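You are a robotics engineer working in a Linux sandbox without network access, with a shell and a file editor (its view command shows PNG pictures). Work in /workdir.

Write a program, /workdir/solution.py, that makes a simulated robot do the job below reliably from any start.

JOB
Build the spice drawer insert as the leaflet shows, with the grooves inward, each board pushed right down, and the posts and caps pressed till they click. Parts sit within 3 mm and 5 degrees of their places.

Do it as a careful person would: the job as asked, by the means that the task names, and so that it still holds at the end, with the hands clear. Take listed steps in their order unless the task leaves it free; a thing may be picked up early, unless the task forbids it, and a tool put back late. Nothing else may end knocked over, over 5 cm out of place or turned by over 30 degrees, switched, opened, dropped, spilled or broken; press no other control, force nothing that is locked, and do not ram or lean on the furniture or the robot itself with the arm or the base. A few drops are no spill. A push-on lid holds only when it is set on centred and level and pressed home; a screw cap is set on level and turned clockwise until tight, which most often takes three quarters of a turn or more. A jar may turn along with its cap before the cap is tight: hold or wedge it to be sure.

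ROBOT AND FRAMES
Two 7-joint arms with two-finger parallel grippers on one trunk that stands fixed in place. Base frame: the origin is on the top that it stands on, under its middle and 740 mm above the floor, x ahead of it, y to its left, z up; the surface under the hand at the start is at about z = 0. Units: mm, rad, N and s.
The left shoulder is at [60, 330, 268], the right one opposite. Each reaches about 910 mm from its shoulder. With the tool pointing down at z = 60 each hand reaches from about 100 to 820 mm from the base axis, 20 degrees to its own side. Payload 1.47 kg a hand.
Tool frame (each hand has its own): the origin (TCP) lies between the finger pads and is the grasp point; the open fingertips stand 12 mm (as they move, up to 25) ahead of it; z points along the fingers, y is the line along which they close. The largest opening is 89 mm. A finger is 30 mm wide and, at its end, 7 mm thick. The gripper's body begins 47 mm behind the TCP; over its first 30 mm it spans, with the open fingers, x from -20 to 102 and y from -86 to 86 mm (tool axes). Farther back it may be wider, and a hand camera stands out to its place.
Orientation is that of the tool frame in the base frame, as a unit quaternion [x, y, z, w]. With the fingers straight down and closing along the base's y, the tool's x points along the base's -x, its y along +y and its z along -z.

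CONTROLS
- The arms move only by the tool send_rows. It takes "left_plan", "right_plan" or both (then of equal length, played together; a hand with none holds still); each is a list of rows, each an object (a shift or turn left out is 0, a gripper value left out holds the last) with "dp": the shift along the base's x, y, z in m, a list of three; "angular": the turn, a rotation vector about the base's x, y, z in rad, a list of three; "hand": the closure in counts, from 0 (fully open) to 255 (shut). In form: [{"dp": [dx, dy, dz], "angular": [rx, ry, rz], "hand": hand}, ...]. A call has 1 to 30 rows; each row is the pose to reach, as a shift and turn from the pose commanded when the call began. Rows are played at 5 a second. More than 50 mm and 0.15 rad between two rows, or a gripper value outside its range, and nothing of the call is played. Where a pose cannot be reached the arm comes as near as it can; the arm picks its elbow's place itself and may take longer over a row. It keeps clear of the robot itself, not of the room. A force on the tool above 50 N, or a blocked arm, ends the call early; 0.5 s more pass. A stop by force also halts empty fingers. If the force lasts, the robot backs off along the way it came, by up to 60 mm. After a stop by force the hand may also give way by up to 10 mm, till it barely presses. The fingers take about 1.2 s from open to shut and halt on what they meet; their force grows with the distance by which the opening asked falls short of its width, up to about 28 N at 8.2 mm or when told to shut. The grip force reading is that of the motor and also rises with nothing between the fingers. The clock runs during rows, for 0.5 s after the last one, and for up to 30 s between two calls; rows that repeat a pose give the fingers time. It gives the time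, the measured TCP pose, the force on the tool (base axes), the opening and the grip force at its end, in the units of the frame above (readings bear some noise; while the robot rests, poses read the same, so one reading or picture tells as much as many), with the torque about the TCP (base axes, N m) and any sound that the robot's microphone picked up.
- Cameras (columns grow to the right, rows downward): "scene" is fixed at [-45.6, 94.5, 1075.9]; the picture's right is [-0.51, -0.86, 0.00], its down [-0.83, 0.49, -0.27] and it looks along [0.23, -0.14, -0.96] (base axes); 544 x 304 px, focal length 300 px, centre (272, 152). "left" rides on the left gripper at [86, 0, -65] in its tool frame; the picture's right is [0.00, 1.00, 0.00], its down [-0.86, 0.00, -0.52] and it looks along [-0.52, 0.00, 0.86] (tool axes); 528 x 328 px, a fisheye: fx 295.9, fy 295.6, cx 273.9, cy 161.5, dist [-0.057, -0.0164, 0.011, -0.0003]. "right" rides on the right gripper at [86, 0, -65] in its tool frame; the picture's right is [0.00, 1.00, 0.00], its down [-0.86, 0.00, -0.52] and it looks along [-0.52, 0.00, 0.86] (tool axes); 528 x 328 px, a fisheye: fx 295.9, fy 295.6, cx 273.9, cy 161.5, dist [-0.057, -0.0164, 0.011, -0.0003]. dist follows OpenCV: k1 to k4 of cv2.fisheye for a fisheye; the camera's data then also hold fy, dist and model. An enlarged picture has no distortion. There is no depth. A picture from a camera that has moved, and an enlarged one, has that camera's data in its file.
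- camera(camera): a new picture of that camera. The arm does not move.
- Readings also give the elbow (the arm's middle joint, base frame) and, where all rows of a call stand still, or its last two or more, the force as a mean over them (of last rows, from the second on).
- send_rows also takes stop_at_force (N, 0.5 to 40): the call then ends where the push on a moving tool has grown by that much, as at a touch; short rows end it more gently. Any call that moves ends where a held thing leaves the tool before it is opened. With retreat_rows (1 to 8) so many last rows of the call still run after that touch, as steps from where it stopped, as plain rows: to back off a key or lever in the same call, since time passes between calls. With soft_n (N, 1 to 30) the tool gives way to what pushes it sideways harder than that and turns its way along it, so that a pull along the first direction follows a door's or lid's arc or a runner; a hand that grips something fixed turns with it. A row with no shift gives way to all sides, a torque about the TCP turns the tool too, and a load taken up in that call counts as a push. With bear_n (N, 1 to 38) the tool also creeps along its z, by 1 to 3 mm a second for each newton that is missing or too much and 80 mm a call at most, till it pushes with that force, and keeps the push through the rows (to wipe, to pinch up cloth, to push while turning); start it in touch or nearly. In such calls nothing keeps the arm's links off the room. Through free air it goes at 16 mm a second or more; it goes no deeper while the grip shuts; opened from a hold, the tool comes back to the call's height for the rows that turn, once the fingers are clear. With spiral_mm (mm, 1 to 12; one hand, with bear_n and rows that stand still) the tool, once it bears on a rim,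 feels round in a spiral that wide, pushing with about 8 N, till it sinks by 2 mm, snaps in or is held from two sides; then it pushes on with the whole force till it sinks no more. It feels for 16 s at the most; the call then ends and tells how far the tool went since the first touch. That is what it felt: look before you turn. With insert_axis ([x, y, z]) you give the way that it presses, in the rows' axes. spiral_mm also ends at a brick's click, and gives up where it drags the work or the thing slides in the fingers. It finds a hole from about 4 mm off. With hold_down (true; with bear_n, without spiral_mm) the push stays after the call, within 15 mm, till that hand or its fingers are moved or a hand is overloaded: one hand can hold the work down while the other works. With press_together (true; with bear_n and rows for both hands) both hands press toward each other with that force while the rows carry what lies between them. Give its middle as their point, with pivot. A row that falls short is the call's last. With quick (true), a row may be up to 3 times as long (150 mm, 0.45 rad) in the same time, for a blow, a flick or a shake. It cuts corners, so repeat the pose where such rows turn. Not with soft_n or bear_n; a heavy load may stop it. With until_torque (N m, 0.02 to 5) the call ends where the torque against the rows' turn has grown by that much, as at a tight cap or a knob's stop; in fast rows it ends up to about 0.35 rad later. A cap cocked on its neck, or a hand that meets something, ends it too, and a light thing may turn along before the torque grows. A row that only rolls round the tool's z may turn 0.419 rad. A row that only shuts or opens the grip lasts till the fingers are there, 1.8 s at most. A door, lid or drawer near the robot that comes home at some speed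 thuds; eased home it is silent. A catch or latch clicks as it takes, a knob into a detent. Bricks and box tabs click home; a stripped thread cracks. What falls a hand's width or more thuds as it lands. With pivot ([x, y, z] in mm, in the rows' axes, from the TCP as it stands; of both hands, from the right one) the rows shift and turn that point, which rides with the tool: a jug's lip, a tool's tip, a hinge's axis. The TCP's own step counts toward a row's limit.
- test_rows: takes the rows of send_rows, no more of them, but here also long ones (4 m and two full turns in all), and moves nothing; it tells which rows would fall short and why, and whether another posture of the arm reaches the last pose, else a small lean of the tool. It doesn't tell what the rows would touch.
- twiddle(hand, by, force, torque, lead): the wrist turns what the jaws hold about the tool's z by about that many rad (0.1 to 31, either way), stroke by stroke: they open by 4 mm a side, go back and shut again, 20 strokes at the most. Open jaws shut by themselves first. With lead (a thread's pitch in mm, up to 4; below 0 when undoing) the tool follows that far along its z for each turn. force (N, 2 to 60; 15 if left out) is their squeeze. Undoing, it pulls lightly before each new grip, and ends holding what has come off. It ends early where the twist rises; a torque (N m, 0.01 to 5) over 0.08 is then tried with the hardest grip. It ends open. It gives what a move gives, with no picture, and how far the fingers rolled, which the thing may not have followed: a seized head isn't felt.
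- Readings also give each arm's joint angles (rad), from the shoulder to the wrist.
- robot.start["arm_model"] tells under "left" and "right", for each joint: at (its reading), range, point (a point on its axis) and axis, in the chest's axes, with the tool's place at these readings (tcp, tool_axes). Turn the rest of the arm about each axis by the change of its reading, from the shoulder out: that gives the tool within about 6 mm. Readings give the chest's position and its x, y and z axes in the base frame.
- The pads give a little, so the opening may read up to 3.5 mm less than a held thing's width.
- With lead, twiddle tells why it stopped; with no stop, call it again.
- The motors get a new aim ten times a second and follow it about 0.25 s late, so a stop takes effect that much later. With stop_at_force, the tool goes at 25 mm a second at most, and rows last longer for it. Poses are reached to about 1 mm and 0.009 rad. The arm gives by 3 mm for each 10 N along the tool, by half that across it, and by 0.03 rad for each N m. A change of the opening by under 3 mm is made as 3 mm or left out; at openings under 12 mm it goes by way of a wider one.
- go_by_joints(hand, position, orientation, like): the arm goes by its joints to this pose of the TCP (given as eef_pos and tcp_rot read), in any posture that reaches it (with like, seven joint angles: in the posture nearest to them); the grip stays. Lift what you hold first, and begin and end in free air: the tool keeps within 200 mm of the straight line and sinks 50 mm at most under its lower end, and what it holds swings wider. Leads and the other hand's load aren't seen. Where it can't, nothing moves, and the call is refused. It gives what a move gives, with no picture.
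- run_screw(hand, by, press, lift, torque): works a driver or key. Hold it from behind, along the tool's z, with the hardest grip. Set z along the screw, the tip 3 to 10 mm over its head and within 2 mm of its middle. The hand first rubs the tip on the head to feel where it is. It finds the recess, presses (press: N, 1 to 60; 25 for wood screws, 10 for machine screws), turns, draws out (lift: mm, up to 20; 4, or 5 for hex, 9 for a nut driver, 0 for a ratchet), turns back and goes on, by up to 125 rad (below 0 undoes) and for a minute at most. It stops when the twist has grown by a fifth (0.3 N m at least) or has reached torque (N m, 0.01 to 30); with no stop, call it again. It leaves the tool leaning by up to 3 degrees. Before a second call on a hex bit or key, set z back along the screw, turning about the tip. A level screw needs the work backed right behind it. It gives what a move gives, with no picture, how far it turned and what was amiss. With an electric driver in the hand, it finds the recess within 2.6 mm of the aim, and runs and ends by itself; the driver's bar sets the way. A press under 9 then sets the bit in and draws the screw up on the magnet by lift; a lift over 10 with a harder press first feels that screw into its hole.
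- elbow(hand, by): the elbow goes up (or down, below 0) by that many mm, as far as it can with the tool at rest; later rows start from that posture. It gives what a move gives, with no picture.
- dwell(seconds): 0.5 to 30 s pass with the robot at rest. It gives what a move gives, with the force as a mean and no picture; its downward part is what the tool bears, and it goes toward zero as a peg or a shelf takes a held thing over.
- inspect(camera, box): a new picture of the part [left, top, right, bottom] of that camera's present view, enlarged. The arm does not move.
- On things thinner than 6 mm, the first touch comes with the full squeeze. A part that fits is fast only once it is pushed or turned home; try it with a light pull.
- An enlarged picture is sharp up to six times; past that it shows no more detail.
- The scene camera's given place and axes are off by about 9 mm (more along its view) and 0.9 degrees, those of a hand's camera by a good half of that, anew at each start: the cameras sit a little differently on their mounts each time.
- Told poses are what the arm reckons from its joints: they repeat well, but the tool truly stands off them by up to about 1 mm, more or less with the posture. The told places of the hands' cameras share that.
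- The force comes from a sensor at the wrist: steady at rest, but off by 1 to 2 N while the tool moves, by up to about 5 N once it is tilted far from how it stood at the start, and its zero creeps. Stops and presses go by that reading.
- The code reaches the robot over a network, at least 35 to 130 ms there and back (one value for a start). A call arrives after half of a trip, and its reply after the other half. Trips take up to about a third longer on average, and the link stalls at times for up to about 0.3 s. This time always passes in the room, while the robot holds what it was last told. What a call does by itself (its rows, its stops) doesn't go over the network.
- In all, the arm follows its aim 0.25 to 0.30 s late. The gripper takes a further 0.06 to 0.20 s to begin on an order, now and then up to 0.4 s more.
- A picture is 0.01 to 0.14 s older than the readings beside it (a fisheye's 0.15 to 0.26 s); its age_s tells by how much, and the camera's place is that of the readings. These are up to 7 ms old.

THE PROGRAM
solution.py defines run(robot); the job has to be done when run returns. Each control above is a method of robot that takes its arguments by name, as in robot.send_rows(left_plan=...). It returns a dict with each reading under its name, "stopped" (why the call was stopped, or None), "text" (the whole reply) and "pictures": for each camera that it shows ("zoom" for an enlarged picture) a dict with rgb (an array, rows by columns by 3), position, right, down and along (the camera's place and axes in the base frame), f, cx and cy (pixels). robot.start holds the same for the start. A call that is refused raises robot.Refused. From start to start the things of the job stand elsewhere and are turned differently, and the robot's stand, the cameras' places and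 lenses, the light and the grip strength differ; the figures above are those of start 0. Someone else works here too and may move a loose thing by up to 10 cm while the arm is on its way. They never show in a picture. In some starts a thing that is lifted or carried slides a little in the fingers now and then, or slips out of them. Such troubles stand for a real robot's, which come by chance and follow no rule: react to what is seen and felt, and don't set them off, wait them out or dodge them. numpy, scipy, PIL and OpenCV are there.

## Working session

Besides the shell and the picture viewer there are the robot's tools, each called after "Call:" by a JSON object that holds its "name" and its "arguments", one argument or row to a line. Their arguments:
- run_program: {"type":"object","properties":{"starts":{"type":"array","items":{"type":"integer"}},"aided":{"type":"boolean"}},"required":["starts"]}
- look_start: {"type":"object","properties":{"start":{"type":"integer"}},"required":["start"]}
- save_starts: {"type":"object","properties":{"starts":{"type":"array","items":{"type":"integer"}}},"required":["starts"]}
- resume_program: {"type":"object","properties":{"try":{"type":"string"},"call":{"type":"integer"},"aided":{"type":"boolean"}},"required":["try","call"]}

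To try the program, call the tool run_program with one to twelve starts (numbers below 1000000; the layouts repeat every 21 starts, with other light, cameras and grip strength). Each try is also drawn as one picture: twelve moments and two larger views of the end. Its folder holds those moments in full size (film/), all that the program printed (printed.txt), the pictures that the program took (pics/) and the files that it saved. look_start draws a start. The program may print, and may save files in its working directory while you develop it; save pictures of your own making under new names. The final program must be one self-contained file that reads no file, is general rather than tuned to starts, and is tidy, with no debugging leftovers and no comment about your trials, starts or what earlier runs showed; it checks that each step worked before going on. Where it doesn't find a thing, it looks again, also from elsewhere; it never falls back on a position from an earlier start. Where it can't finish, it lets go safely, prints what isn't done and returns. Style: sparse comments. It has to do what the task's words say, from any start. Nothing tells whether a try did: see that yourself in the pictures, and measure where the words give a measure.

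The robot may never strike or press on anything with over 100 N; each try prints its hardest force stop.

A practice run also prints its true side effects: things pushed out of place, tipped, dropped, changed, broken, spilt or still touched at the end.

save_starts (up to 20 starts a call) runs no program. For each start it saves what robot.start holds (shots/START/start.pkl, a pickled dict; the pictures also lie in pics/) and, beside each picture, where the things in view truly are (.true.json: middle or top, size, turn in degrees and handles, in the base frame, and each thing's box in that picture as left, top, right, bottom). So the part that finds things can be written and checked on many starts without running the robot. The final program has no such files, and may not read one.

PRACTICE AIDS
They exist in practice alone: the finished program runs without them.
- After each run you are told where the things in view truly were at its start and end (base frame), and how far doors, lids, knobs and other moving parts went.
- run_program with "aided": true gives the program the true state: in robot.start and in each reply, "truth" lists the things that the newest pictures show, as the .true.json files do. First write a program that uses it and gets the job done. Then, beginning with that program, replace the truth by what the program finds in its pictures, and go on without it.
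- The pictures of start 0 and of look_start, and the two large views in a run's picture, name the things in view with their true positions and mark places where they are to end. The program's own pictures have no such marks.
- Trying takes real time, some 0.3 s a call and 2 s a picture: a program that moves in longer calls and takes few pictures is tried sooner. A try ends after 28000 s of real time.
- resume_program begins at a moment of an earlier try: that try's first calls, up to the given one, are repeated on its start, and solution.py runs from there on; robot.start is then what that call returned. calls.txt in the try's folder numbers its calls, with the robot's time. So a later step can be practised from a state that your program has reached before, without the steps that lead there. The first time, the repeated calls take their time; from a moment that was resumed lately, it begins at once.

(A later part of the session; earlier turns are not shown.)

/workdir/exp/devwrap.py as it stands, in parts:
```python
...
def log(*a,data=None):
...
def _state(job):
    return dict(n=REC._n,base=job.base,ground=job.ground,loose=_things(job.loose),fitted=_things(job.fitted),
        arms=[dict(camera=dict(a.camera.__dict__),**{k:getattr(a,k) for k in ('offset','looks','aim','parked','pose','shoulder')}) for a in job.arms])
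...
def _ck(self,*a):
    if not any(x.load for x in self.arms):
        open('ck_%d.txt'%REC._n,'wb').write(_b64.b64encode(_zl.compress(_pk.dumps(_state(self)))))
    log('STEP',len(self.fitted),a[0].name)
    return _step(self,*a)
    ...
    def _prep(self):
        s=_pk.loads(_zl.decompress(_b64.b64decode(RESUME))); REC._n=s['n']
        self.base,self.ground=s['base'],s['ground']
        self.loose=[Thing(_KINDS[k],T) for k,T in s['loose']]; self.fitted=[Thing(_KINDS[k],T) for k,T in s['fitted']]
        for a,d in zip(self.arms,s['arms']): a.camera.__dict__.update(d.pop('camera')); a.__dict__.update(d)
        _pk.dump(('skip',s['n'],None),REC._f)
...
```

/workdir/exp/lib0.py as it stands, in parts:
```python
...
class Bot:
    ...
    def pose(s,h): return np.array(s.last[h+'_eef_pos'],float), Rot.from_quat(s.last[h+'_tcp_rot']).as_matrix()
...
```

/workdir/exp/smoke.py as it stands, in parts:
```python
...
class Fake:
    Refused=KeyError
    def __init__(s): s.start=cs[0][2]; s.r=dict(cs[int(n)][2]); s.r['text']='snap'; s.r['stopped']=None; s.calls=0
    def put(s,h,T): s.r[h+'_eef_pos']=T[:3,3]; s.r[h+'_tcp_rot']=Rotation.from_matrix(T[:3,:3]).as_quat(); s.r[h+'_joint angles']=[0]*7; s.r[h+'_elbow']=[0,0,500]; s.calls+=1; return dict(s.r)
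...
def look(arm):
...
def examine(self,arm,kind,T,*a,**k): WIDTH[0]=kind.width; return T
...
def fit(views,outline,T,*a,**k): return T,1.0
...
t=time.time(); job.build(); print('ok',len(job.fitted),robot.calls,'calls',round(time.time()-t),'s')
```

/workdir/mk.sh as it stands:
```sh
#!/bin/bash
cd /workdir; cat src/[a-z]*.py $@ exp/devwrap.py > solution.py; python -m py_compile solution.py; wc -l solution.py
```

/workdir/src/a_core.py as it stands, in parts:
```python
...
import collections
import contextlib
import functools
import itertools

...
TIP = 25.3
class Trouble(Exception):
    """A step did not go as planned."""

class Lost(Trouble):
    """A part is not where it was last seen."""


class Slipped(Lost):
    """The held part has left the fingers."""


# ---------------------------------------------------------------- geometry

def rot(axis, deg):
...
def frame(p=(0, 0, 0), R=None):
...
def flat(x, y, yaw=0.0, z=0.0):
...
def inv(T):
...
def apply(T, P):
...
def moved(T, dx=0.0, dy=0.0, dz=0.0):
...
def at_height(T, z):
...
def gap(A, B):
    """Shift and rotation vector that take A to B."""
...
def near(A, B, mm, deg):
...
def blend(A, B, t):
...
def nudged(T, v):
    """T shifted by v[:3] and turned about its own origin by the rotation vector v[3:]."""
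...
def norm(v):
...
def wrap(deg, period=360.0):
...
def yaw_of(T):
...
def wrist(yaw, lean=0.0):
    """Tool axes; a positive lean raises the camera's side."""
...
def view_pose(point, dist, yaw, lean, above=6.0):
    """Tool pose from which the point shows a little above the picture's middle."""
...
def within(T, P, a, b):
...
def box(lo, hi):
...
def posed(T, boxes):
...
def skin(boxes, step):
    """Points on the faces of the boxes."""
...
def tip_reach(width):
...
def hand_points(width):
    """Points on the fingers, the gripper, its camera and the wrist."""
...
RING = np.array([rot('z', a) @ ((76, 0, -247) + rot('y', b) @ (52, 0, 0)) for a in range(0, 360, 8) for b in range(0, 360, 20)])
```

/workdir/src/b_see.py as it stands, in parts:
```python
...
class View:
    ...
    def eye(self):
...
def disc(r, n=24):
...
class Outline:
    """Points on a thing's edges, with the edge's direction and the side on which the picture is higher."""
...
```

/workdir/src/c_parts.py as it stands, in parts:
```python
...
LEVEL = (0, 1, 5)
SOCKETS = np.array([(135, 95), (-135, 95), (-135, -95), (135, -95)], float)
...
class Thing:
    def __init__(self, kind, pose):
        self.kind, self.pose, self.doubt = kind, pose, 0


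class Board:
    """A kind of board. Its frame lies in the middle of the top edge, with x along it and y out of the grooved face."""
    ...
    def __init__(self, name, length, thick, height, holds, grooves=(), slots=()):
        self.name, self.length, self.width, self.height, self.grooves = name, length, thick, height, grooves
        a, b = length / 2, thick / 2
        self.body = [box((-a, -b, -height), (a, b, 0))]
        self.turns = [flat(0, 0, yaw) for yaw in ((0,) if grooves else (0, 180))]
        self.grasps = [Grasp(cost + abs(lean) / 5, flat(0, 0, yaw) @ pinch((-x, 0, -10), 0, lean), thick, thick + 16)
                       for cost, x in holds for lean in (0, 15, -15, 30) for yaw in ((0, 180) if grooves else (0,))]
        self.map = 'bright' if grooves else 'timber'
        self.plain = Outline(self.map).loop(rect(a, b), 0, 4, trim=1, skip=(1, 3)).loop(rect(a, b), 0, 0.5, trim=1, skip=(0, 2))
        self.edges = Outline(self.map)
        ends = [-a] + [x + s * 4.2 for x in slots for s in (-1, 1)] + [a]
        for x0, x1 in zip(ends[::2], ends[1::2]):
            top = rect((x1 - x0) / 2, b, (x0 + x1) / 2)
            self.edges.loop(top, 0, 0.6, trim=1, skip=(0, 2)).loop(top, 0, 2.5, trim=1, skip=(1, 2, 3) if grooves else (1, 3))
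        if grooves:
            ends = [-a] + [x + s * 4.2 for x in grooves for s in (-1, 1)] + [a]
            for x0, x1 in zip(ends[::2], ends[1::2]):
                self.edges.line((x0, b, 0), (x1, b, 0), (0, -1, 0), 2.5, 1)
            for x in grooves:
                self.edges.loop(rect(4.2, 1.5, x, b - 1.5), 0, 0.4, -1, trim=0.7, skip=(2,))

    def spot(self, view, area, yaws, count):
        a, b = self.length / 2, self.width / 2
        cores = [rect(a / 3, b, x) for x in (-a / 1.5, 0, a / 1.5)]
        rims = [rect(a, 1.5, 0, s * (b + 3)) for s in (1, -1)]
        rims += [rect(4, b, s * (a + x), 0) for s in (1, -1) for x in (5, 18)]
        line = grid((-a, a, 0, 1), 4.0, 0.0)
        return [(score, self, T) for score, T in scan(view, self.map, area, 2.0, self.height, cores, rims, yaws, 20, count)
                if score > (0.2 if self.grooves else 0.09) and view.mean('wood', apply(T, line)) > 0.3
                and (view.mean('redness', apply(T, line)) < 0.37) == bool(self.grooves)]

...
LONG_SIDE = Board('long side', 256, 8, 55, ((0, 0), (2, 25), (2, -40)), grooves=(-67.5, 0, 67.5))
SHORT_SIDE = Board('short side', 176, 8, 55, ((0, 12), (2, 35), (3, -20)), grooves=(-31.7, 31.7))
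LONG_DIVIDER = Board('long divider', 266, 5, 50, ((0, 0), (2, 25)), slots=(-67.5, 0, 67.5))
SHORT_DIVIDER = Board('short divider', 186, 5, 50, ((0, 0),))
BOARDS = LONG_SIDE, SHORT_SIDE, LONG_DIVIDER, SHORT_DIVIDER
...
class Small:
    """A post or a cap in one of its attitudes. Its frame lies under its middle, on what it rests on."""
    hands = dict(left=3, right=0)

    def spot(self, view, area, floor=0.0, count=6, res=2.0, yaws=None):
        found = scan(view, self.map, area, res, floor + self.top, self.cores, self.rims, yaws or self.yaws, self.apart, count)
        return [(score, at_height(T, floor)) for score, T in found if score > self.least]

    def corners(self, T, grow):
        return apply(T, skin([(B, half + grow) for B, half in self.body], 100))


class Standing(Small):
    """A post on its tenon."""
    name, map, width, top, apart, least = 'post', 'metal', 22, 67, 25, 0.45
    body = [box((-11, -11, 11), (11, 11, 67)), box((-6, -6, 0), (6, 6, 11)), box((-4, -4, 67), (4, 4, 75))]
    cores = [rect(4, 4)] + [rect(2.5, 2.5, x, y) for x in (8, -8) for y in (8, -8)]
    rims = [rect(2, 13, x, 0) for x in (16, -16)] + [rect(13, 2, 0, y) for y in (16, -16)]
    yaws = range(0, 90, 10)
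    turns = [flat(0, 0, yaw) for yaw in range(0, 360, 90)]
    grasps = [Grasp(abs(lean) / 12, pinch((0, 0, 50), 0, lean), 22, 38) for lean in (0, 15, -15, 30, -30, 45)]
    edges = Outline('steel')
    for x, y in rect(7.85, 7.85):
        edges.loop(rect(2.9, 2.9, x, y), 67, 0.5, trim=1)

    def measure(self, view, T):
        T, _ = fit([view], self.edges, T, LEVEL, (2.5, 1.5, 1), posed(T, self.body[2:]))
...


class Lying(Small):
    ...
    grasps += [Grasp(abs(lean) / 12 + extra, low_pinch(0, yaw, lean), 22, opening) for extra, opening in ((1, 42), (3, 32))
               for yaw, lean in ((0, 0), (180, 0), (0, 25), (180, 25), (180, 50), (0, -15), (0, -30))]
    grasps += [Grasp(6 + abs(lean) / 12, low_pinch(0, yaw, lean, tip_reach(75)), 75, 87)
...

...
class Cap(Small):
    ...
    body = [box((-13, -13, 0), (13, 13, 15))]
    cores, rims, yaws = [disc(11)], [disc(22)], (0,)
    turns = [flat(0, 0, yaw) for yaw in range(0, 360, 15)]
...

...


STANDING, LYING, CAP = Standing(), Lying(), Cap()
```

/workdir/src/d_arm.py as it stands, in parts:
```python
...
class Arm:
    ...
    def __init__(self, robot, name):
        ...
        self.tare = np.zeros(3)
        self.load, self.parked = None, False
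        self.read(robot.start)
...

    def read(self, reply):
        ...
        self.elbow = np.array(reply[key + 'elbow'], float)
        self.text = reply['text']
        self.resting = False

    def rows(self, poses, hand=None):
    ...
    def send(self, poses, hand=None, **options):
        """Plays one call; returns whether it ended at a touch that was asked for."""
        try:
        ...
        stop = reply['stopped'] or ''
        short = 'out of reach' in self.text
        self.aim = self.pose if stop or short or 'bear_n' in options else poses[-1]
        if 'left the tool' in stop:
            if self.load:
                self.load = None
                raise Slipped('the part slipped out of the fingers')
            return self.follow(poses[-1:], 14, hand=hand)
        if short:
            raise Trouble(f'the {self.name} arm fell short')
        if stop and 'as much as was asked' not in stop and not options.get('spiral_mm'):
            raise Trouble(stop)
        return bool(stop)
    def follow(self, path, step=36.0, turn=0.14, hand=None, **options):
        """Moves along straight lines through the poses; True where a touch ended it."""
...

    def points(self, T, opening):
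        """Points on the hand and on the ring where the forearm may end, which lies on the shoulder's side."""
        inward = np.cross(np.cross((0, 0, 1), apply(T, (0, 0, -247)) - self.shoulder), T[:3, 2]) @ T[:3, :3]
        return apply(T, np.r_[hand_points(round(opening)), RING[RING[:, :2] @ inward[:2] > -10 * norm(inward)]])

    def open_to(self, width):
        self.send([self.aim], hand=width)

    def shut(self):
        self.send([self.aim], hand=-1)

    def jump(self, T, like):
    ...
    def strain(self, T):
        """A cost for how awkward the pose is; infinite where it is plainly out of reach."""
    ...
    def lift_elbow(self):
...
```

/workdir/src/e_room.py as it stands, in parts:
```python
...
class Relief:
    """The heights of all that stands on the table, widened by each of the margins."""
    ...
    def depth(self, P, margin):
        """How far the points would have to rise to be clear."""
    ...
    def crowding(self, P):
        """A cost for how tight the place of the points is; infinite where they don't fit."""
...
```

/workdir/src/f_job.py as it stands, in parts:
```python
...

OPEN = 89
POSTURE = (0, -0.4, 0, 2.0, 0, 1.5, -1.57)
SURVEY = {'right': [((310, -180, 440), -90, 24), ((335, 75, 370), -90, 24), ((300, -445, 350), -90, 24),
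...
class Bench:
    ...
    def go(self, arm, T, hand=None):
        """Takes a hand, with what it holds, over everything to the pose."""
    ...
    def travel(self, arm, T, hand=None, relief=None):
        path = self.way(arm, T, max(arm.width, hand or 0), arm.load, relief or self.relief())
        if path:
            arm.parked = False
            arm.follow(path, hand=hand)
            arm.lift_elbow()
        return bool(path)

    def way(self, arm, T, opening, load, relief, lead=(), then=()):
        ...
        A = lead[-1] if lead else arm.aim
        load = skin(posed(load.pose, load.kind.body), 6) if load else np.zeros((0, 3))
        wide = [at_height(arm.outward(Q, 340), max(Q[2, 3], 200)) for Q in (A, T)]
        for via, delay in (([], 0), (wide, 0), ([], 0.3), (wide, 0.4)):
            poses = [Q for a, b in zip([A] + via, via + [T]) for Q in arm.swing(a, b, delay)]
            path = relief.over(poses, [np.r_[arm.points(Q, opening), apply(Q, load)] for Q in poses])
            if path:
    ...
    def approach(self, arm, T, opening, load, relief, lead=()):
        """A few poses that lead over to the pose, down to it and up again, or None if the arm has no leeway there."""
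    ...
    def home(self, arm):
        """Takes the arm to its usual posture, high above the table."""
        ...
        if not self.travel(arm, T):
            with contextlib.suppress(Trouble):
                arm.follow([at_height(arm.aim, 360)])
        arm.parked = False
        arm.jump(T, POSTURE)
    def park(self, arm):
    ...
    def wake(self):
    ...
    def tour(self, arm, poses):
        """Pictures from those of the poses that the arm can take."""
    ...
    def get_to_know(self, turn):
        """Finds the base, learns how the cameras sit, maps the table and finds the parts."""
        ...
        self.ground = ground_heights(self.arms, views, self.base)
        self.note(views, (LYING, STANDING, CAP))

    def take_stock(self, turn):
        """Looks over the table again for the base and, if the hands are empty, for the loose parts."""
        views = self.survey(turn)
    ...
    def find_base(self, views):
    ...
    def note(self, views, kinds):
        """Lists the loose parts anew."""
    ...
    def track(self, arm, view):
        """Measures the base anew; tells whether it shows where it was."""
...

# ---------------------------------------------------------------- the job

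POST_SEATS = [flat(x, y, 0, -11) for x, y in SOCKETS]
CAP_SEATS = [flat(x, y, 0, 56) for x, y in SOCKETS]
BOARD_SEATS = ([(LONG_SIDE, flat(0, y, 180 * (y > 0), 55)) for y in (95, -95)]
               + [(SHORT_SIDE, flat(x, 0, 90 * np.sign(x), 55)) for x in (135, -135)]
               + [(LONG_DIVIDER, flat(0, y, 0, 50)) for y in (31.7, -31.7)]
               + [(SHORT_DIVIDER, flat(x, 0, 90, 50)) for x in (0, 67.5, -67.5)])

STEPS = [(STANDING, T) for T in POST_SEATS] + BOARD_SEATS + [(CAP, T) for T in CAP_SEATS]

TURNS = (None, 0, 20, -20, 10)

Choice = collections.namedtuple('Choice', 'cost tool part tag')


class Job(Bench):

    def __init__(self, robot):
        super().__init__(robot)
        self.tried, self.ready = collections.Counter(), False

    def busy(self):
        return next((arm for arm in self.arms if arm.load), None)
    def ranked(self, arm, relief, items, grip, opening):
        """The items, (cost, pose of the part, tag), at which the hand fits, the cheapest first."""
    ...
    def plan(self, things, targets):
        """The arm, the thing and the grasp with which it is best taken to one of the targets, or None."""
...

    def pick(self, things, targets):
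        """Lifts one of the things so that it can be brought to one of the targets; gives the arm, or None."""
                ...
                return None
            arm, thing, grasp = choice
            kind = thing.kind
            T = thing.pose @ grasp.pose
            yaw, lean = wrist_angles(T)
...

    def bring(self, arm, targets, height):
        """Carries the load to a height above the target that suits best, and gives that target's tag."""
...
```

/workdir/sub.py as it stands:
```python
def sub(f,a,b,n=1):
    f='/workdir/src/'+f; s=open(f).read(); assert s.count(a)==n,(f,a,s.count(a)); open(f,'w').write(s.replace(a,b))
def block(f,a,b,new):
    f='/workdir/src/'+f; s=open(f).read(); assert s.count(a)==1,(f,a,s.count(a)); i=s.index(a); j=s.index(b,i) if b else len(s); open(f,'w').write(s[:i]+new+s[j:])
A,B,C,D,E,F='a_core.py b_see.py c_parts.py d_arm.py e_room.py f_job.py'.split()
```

View /workdir/tmp/s.png

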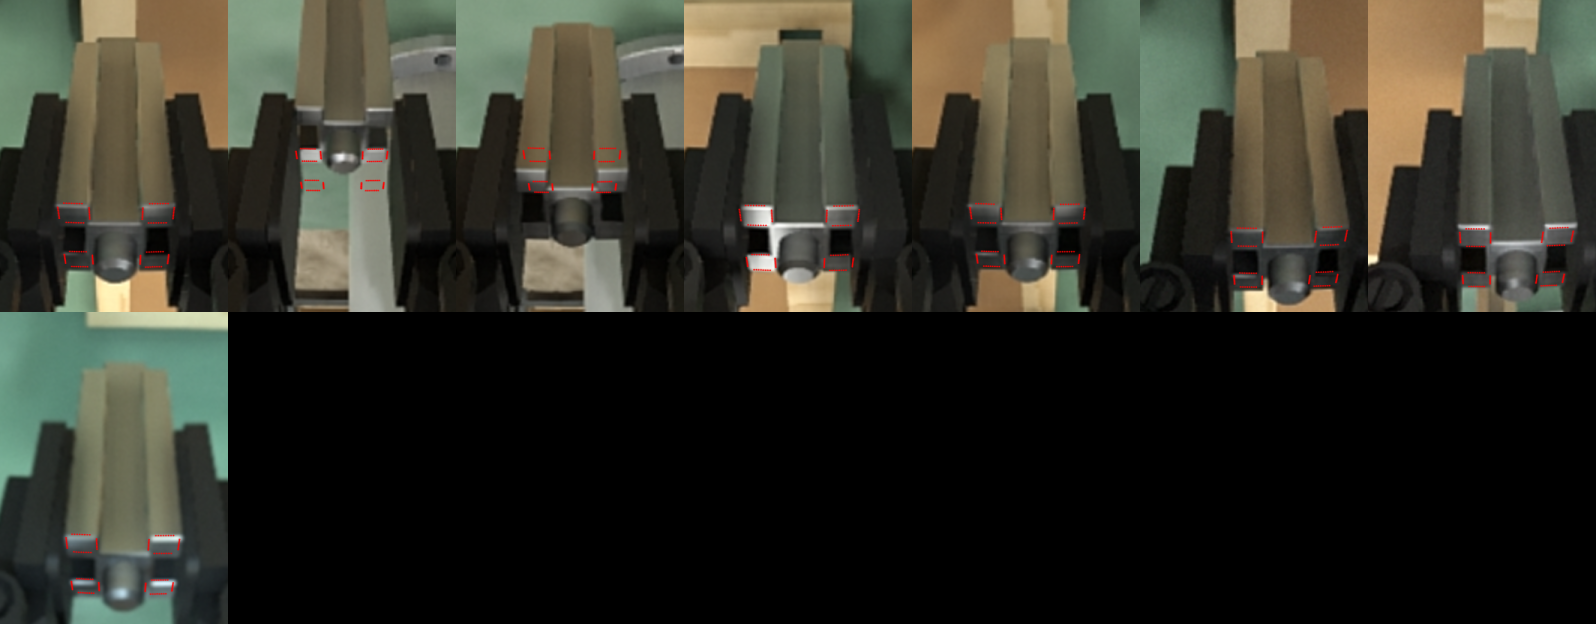

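```bash
cd /workdir && cp -r src old/src_028 && python - <<'EOF'
from sub import *
sub(A,'''class Lost(Trouble):''','''class Short(Trouble):
    """An arm could not follow its path."""


class Lost(Trouble):''')
sub(A,'''

class Slipped(Lost):
    """The held part has left the fingers."""
''','')
# parts
sub(C,'''    def __init__(self, kind, pose):
        self.kind, self.pose, self.doubt = kind, pose, 0
''','''    def __init__(self, kind, pose, doubt=0):
        self.kind, self.pose, self.doubt = kind, pose, doubt
''')
sub(C,'''        self.turns = [flat(0, 0, yaw) for yaw in ((0,) if grooves else (0, 180))]
''','''        self.rest = frame((0, 0, height))
        self.turns = [flat(0, 0, yaw) for yaw in ((0,) if grooves else (0, 180))]
''')
sub(C,'''
    def spot(self, view, area, yaws, count):''','''        self.held = copy.copy(self.edges)
        self.held.kind = 'colour'

    def spot(self, view, area, yaws, count):''')
sub(A,"import contextlib\n","import contextlib\nimport copy\n")
sub(C,"Board('short divider', 186, 5, 50, ((0, 0),))","Board('short divider', 186, 5, 50, ((0, 8), (2, 0)))")
sub(C,'''    hands = dict(left=3, right=0)
''','''    hands, rest = dict(left=3, right=0), np.eye(4)
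''')
sub(C,"""for yaw, lean in ((0, 0), (180, 0), (0, 25), (180, 25), (180, 50), (0, -15), (0, -30))]""",
"""for yaw, lean in ((0, 0), (180, 0), (0, 25), (180, 25), (180, 50), (180, 60), (0, -15), (0, -30))]""")
sub(C,"for lean in (0, 15, -15, 30, -30, 45)]\n    edges = Outline('steel').loop","for lean in (0, 15, -15, 30, -30, -36, 45, 55, 62)]\n    edges = Outline('steel').loop")
sub(C,"""    yaws = range(0, 90, 10)
""","""    yaws, rim, give = range(0, 90, 10), 11, 8
""")
sub(C,"cores, rims, yaws = [disc(11)], [disc(22)], (0,)","cores, rims, yaws, rim, give = [disc(11)], [disc(22)], (0,), 8, 3")
# arm
sub(D,"self.load, self.parked = None, False","self.load, self.parked, self.clicked = None, False, False")
sub(D,"""        self.text = reply['text']
        self.resting = False
""","""        self.clicked |= 'snap' in reply['text']
        self.resting = False
""")
sub(D,"""        short = 'out of reach' in self.text
""","""        short = 'out of reach' in reply['text']
""")
sub(D,"""        if 'left the tool' in stop:
            if self.load:
                self.load = None
                raise Slipped('the part slipped out of the fingers')
            return self.follow(poses[-1:], 14, hand=hand)
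        if short:
            raise Trouble(f'the {self.name} arm fell short')
        if stop and 'as much as was asked' not in stop and not options.get('spiral_mm'):
""","""        if self.load and ('left the tool' in stop or self.width < self.load.kind.width / 3):
            name, self.load = self.load.kind.name, None
            raise Lost(f'a {name} slipped out of the fingers')
        if 'left the tool' in stop:
            return self.follow(poses[-1:], 14, hand=hand)
        if short:
            raise Short(f'the {self.name} arm fell short')
        if stop and 'as much as was asked' not in stop:
""")
block(D,'    def points(self, T, opening):','    def open_to','''    def points(self, T, opening):
        """Points on the hand and on the ring where the forearm may end: on the shoulder's side, unless the tool leans far."""
        inward = np.cross(np.cross((0, 0, 1), apply(T, (0, 0, -247)) - self.shoulder), T[:3, 2]) @ T[:3, :3]
        ring = RING[(RING[:, :2] @ inward[:2] > -10 * norm(inward)) | (RING @ T[2, :3] < 247 * -T[2, 2] - 75)]
        return apply(T, np.r_[hand_points(round(opening)), ring])

    def rise(self, height):
        with contextlib.suppress(Short):
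            self.follow([moved(self.aim, dz=height)], 14)

''')
sub(F,"""        if path:
            arm.parked = False
            arm.follow(path, hand=hand)
            arm.lift_elbow()
        return bool(path)
""","""        if not path:
            return False
        arm.parked = False
        try:
            arm.follow(path, hand=hand)
        except Short:
            return False
        arm.lift_elbow()
        return True
""")
sub(F,"""        load = skin(posed(load.pose, load.kind.body), 6) if load else np.zeros((0, 3))
""","""        load = skin(posed(load.pose, load.kind.body), 6) if load else np.zeros((0, 3))
""")
sub(F,"np.r_[arm.points(Q, opening), apply(Q, load)]","np.r_[arm.points(Q, opening), apply(moved(Q, dz=-SAG), load)]")
sub(F,"OPEN = 89\n","OPEN, SAG = 89, 12\n")
sub(F,"""            with contextlib.suppress(Trouble):
                arm.follow([at_height(arm.aim, 360)])
""","""            arm.rise(360 - arm.aim[2, 3])
""")
block(F,"# ---------------------------------------------------------------- the job","    def busy(self):",'''# ---------------------------------------------------------------- the job

STEPS = ([(STANDING, flat(x, y, 0, -11)) for x, y in SOCKETS]
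         + [(LONG_SIDE, flat(0, y, 180 * (y > 0), 55)) for y in (95, -95)]
         + [(SHORT_SIDE, flat(x, 0, 90 * np.sign(x), 55)) for x in (135, -135)]
         + [(LONG_DIVIDER, flat(0, y, 0, 50)) for y in (31.7, -31.7)]
         + [(SHORT_DIVIDER, flat(x, 0, 90, 50)) for x in (0, 67.5, -67.5)]
         + [(CAP, flat(x, y, 0, 56)) for x, y in SOCKETS])

TURNS = (None, 0, 0, 20, -20, 10, -10, 0)

Choice = collections.namedtuple('Choice', 'cost tool part tag')


class Job(Bench):
    """Takes the parts to their seats, one by one."""

    def __init__(self, robot):
        super().__init__(robot)
        self.tried, self.ready = collections.Counter(), False

''')
block(F,"    def bring(self, arm, targets, height):",None,'''    def hover(self, arm, targets, grip, opening, height, hand=None):
        """Takes the hand to a height above the target that suits best, and gives that choice."""
        relief = self.relief()
        self.park(self.arms[arm is self.left])
        for _ in range(2):
            for choice in self.ranked(arm, relief, targets, grip, opening)[:16]:
                if self.approach(arm, choice.tool, opening, arm.load, relief):
                    self.go(arm, moved(choice.tool, dz=height), hand)
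                    return choice
            self.home(arm)
        raise Trouble(f'the {arm.name} hand cannot get to its place')

    def bring(self, arm, targets, height):
        return self.hover(arm, targets, inv(arm.load.pose), arm.width + 9, height).tag

    def seats(self, kind, seat):
        return [(0, self.base @ seat @ turn, seat @ turn) for turn in kind.turns]

    def spots(self, kind, near_to, count):
        """Free places for a part, on the cork or else on the table, each in twelve turns."""
        relief, body = self.relief(), skin([(B, half + (18, 18, 0)) for B, half in kind.body], 8) + (0, 0, 2)
        cork = [self.base @ flat(x, y) for y in (0, 45, -45) for x in (0, 50, -50, 85, -85)]
        table = sorted((flat(x, y) for x in range(180, 520, 55) for y in range(-650, 330, 55)), key=lambda T: norm(gap(T, near_to)[0]))
        poses = (T @ flat(0, 0, yaw) @ kind.rest for T in cork + table for yaw in range(0, 360, 30))
        return list(itertools.islice((T for T in poses if relief.depth(apply(T, body), 2) < 0), count))

    def align(self, arm, seat, height):
        """Brings the load to a height above its seat, going by what the camera shows; gives the tool's final goal."""
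        for _ in range(3):
            view, load = arm.look(), arm.load
            if not self.track(arm, view):
                raise Lost('the base is not where it was')
            if load.kind in BOARDS:
                T, share = fit([view], load.kind.held, view.tool @ load.pose, LEVEL, (3, 1.5, 0.8, 0.5))
                log('in hand', *gap(load.pose, inv(view.tool) @ T) * np.array([[1], [1000]]), round(share, 2), data=(load.kind.name, load.pose))
                if share > 0.6:
                    load.pose = inv(view.tool) @ T
            load.doubt = 1
            goal = self.base @ seat @ inv(load.pose)
            d, w = gap(arm.pose, moved(goal, dz=height))
            log('align', d, 1000 * w)
            if np.abs(d).max() > 3:
                arm.follow([at_height(goal, arm.aim[2, 3])], 15)
                if arm.follow([moved(goal, dz=height)], 5, stop_at_force=3):
                    raise Trouble(f'a {load.kind.name} met something above its seat')
                continue
            step = np.r_[d, w] * (np.abs(np.r_[d, w]) > (0.75, 0.75, 3, 0.007, 0.007, 0.0055))
            if not step.any():
                break
            arm.send([nudged(arm.aim, step)])
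        return moved(arm.aim, dz=goal[2, 3] - arm.pose[2, 3])

    def lower(self, arm, goal, force):
        """Goes down toward the goal until something resists; gives the height that is left."""
        arm.follow([moved(goal, dz=-2)], 5, stop_at_force=force)
        log('lower', round(arm.pose[2, 3] - goal[2, 3], 1), arm.force, arm.torque, arm.clicked)
        return arm.pose[2, 3] - goal[2, 3]

    def sink(self, arm, goal):
        """Lowers a post or a cap to its catch, rubbing it round in growing circles while it rests on the rim."""
        kind = arm.load.kind
        for radius, start in itertools.product((1.2, 2.2, 3.4, 4.6), (0, 180)):
            height = self.lower(arm, goal, 5)
            if height < kind.rim - 3.5 or arm.clicked:
                return
            if height > kind.rim + 3:
                break
            goal = at_height(arm.aim, goal[2, 3]) if radius + start == 1.2 else goal
            middle = at_height(goal, arm.pose[2, 3] - 3)
            arm.send([middle] + [moved(middle, *(rot('z', start + a) @ (radius, 0, 0))) for a in range(0, 361, 30)] + [middle])
            log('rub', radius, round(middle[2, 3] + 3 - arm.pose[2, 3], 1), arm.force)
        raise Trouble(f'a {kind.name} did not go in')

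    def enter(self, arm, goal):
        """Eases a board past the rim of its grooves; where an end rests on that, it is rubbed across and drawn off."""
        force, torque, along = arm.force, arm.torque, 0
        lengthwise, crosswise = (goal @ arm.load.pose)[:3, :2].T
        for across in (0, 1.3, -1.3, 2.6, -2.6):
            T = moved(goal, *(along * lengthwise + across * crosswise))
            arm.follow([moved(T, dz=51)], 1.5)
            tilt = (arm.torque - torque) @ crosswise
            log('enter', along, across, round(arm.pose[2, 3] - goal[2, 3], 1), round((arm.force - force)[2], 1), round(tilt, 2))
            if arm.force[2] - force[2] < 1.0 and abs(tilt) < 0.08:
                return T
            along = np.clip(along + 0.7 * np.sign(tilt), -2, 2)
        raise Trouble('a board did not enter its grooves')

    def press(self, arm, force, lowest):
        """Presses down in steps, up to the force or a click."""
        for _ in range(16):
            if arm.clicked or arm.force[2] > force - 2 or arm.pose[2, 3] < lowest:
                break
            arm.send([moved(arm.aim, dz=-float(np.clip((force - arm.force[2]) / 4, 1.2, 2.2)))])
            log('press', round(arm.pose[2, 3], 1), arm.force, arm.clicked)

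    def release(self, arm):
        arm.load = None
        if arm.force[2] > 8:
            arm.send([moved(arm.aim, dz=(arm.force[2] - 4) / 5)])
        arm.open_to(min(arm.width + 9.5, OPEN))
        arm.rise(70)

    def put_down(self, arm, targets=None):
        """Sets the load down on one of the targets, or as it is on a free place close by."""
        kind = arm.load.kind
        targets = targets or [(k / 12, T, Thing(kind, T)) for k, T in enumerate(self.spots(kind, arm.pose, 72))]
        choice = self.hover(arm, targets, inv(arm.load.pose), arm.width + 9, 45)
        height = self.lower(arm, moved(choice.tool, dz=-4), 2.5)
        if height > 44:
            raise Trouble(f'a {kind.name} met something on its way down')
        self.loose.append(choice.tag)
        self.release(arm)

    def stand_post(self):
        """Lifts a lying post and stands it on the base's cork, or lays it there if the hand cannot turn it up."""
        targets = [(k / 50, T @ LYING.upright, Thing(STANDING, T)) for k, T in enumerate(self.spots(STANDING, self.base, 36))]
        targets += [(20, T, Thing(LYING, T)) for T in self.spots(LYING, self.base, 12)]
        self.put_down(self.pick(LYING, targets), targets)

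    def level(self, arm, seat):
        """Rests a board on two posts, which levels it in the fingers and tells how far it has slid down in them."""
        kind = arm.load.kind
        side = np.abs(seat[:2, 1]) * (SOCKETS[0] - 7.85)
        rests = [flat(*(s * side), yaw_of(seat) + yaw, 56 + kind.height) for s in (1, -1) for yaw in (0, 180)]
        rest = self.bring(arm, [(norm(gap(seat, T)[0]) / 100, self.base @ T, T) for T in rests], 35)
        goal = self.align(arm, rest, 26)
        self.lower(arm, moved(goal, dz=-6), 7)
        self.press(arm, 11, goal[2, 3] - 8)
        if arm.force[2] < 5:
            raise Trouble('a board did not come to rest on the posts')
        T = arm.pose @ arm.load.pose
        log('levelled', round(T[2, 3] - (self.base @ rest)[2, 3], 1))
        arm.load.pose = inv(arm.pose) @ flat(T[0, 3], T[1, 3], yaw_of(T), (self.base @ rest)[2, 3])
        arm.rise(20)

    def fit_board(self, kind, seat):
        arm = self.pick(kind, self.seats(kind, seat))
        if arm.load.doubt:
            self.level(arm, seat)
        seat = self.bring(arm, self.seats(kind, seat), 90)
        goal = self.enter(arm, self.align(arm, seat, 60))
        arm.clicked = False
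        if self.lower(arm, goal, 8) < 6:
            self.press(arm, 14, goal[2, 3] - 4)
        if not -3.5 < arm.pose[2, 3] - goal[2, 3] < 2.2:
            raise Trouble(f'a {kind.name} did not go right down')
        self.fitted.append(Thing(kind, seat))
        self.release(arm)

    def fit_small(self, kind, seat):
        """Presses a post into its socket, or a cap onto its post."""
        arm = self.busy()
        if arm and arm.load.doubt:
            self.put_down(arm)
        for _ in range(4):
            if kind is STANDING and not any(thing and thing.kind is kind for thing in self.loose + [arm.load for arm in self.arms]):
                self.stand_post()
        arm = self.pick(kind, self.seats(kind, seat))
        seat = self.bring(arm, self.seats(kind, seat), kind.rim + 45)
        goal = self.align(arm, seat, kind.rim + 4)
        arm.clicked = False
        self.sink(arm, goal)
        self.press(arm, 40, goal[2, 3] - kind.give)
        self.fitted.append(Thing(kind, seat, doubt=not arm.clicked))
        self.release(arm)

    def press_home(self, thing):
        """Looks at a post or a cap that has not clicked, and presses it with the shut fingertips."""
        arm, T = self.right, self.base @ thing.pose
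        top = thing.kind.corners(T, 0)[:, 2].max()
        tips = [(abs(lean) / 4, frame((T[0, 3], T[1, 3], top), wrist(yaw, lean)), None)
                for yaw in range(0, 360, 15) for lean in (0, 10, -10, 20, -20)]
        goal = moved(self.hover(arm, tips, frame((0, 0, -TIP - 8)), 0, 55, OPEN).tool, dz=-8)
        seen = self.examine(arm, thing.kind, T)
        if seen is None or not near(T, seen, 5, 10):
            self.fitted.remove(thing)
            raise Lost(f'a {thing.kind.name} is not on its seat')
        arm.shut()
        arm.clicked = False
        goal = at_height(frame(T[:3, 3] - TIP * goal[:3, 2], goal[:3, :3]), goal[2, 3])
        self.lower(arm, goal, 5)
        self.press(arm, 47, goal[2, 3] - 5)
        thing.doubt = not arm.clicked and arm.force[2] < 42
        arm.rise(60)
        if thing.doubt:
            raise Trouble(f'a {thing.kind.name} did not click')

    def make_room(self):
        """Slides the base a little where a corner lies too close to the arm's column."""
        arm, relief = self.right, Relief(self.ground, [b for thing in self.loose for b in posed(thing.pose, thing.kind.body)])
        rim = skin([box((-150, -110, 6), (150, 110, 6))], 5)
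        rim = rim[~within(np.eye(4), rim, 149, 109)]

        def worth(T):
            room = norm(apply(T, np.c_[SOCKETS, np.zeros(4)])[:, :2] - arm.shoulder[:2]).min()
            return min(room, 150) - 0.1 * norm(gap(self.base, T)[0]) - 0.3 * abs(wrap(yaw_of(T) - yaw_of(self.base)))

        poses = [moved(self.base @ flat(0, 0, yaw), dx, dy) for yaw in range(-18, 19, 3)
                 for dx in range(-36, 37, 4) for dy in range(-36, 37, 4) if np.hypot(dx, dy) <= 36]
        for T in sorted(poses, key=worth, reverse=True):
            if worth(T) < worth(self.base) + 10:
                return
            if relief.depth(apply(T, rim), 6) < 0 and relief.depth(apply(T, rim * (1, 1, 2)), 12) < 0 and all(
                    relief.depth(apply(blend(self.base, T, t), rim), 2) < 0 for t in (0.5, 0.75)):
                break
        log('slide', round(worth(self.base)), round(worth(T)), gap(self.base, T))
        hands = [frame(self.base[:3, 3] + (0, 0, tip_reach(OPEN)), wrist(yaw)) for yaw in range(-180, 180, 30)]
        relief = self.relief()
        hand = min(hands, key=lambda H: sum(arm.strain(Q) + relief.crowding(arm.points(moved(Q, dz=3), OPEN)) for Q in (H, T @ inv(self.base) @ H)))
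        self.go(arm, moved(hand, dz=12), OPEN)
        self.lower(arm, moved(hand, dz=-3), 3)
        arm.send([arm.aim] * 3, bear_n=20)
        arm.follow([T @ inv(self.base) @ arm.aim], 4, 0.03, bear_n=20)
        self.base = T
        arm.follow([moved(arm.aim, dz=30)], 8)
        self.find_base(self.tour(arm, [view_pose(T[:3, 3], 330, -100, 24)]))
        log('slid', gap(T, self.base), round(worth(self.base)))

    def prepare(self, turn):
        if self.ready:
            return
        self.get_to_know(turn)
        self.ready = True
        log('loose', sorted(collections.Counter(t.kind.name + t.kind.__class__.__name__[0] for t in self.loose).items()))
        self.make_room()

    def withdraw(self):
        """Lifts the hands out of whatever they were doing."""
        for arm in self.arms:
            if not arm.parked:
                if not arm.load:
                    arm.open_to(min(arm.width + 10, OPEN))
                arm.rise(np.clip(170 - arm.aim[2, 3], 5, 90))

    def persist(self, action):
        """Does the action, and after a setback looks round as need be and does it again."""
        lost = False
        for turn in TURNS:
            try:
                if turn is not None:
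                    self.withdraw()
                    if lost:
                        self.take_stock(turn)
                return action(turn or 0)
            except Trouble as why:
                print('setback:', why)
                log('SETBACK', why)
                trouble, lost = why, isinstance(why, Lost) and self.ready
        raise trouble

    def step(self):
        if self.fitted and self.fitted[-1].doubt:
            self.press_home(self.fitted[-1])
        elif len(self.fitted) < len(STEPS):
            kind, seat = STEPS[len(self.fitted)]
            (self.fit_board if kind in BOARDS else self.fit_small)(kind, seat)

    def build(self):
        if not self.ready:
            self.wake()
            self.persist(self.prepare)
        for _ in range(3 * len(STEPS)):
            self.tried.clear()
            self.persist(lambda _: self.step())

    def finish(self):
        """Sets down what is still held, takes the hands away and says what is left to do."""
        for action in (self.withdraw, lambda: self.busy() and self.put_down(self.busy()),
                       lambda: self.park(self.left), lambda: self.park(self.right)):
            with contextlib.suppress(Trouble):
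                action()
        left = collections.Counter(kind.name for kind, _ in STEPS[sum(not thing.doubt for thing in self.fitted):])
        print('not fitted: ' + ', '.join(f'{n} x {name}' for name, n in left.items()) if left else 'the insert is built')


def run(robot):
    job = Job(robot)
    try:
        job.build()
    except Trouble as why:
        print('gave up:', why)
        log('TROUBLE', why)
    job.finish()
''')
block(F,"    def pick(self, things, targets):","            arm, thing, grasp = choice",'''    def pick(self, kind, targets):
        """Lifts a part of the kind so that it can be brought to one of the targets; gives the arm."""
        if self.busy():
            return self.busy()
        things = [thing for thing in self.loose if thing.kind is kind]
        for _ in range(8):
            choice = self.plan(things, targets) if things else None
            if choice is None:
                raise Lost(f'no {kind.name} can be taken')
''')
sub(F,"            kind = thing.kind\n            T = thing","            T = thing")
EOF
sed -i "s/    log('STEP',len(self.fitted),a\[0\].name)/    if len(self.fitted)<len(STEPS): log('STEP',len(self.fitted),STEPS[len(self.fitted)][0].name)/; s/    if not any(x.load for x in self.arms):/    if not any(x.load for x in self.arms) and len(self.fitted)<len(STEPS):/" exp/devwrap.py
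sed -i "s/s.r\['text'\]='snap'/s.r['text']='snap'/" exp/smoke.py; ./mk.sh; python exp/smoke.py runs/024_start9 82; cat tmp/c4.out | wc -l; python tmp/c5.py
```

```text
1585 solution.py
ok 17 437 calls 9 s
13Traceback (most recent call last):
  File "/workdir/tmp/c5.py", line 4, in <module>
    for i,(B,G,L) in pickle.load(open('tmp/states.pkl','rb')).items():
                                 ~~~~^^^^^^^^^^^^^^^^^^^^^^^
FileNotFoundError: [Errno 2] No such file or directory: 'tmp/states.pkl'
```

```bash
cd /workdir && python - <<'EOF'
from sub import *
block(F,"    def prepare(self, turn):","    def withdraw(self):","")
sub(F,"""        self.note(views, (LYING, STANDING, CAP))

    def take_stock""","""        self.note(views, (LYING, STANDING, CAP))
        log('loose', sorted(collections.Counter(t.kind.name + t.kind.__class__.__name__[0] for t in self.loose).items()))

    def take_stock""")
sub(F,"self.tried, self.ready = collections.Counter(), False","self.tried, self.ready, self.settled = collections.Counter(), False, np.eye(4)")
sub(F,"""        elif len(self.fitted) < len(STEPS):
""","""        elif len(self.fitted) < len(STEPS):
            if len(self.fitted) < 8 and not self.busy() and not near(self.base, self.settled, 15, 5):
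                self.settled = self.base
                self.make_room()
""")
sub(F,"""        self.base = T
        arm.follow([moved(arm.aim, dz=30)], 8)""","""        self.base = self.settled = T
        arm.follow([moved(arm.aim, dz=30)], 8)""")
sub(F,"""            self.persist(self.prepare)
""","""            self.persist(self.get_to_know)
        self.ready = True
""")
EOF
sed -i "s/        self.base,self.ground=s\['base'\],s\['ground'\]/        self.base,self.ground=s['base'],s['ground']; self.settled=s.get('settled',s['base'])/; s/    return dict(n=REC._n,base=job.base,/    return dict(n=REC._n,settled=job.settled,base=job.base,/" exp/devwrap.py
sed -i "s/^job.ready=True;.*/job.ready=True; Job.find_base=lambda *a: None/" exp/smoke.py; ./mk.sh; python exp/smoke.py runs/024_start9 82
```

```text
1582 solution.py
ok 17 437 calls 9 s
```

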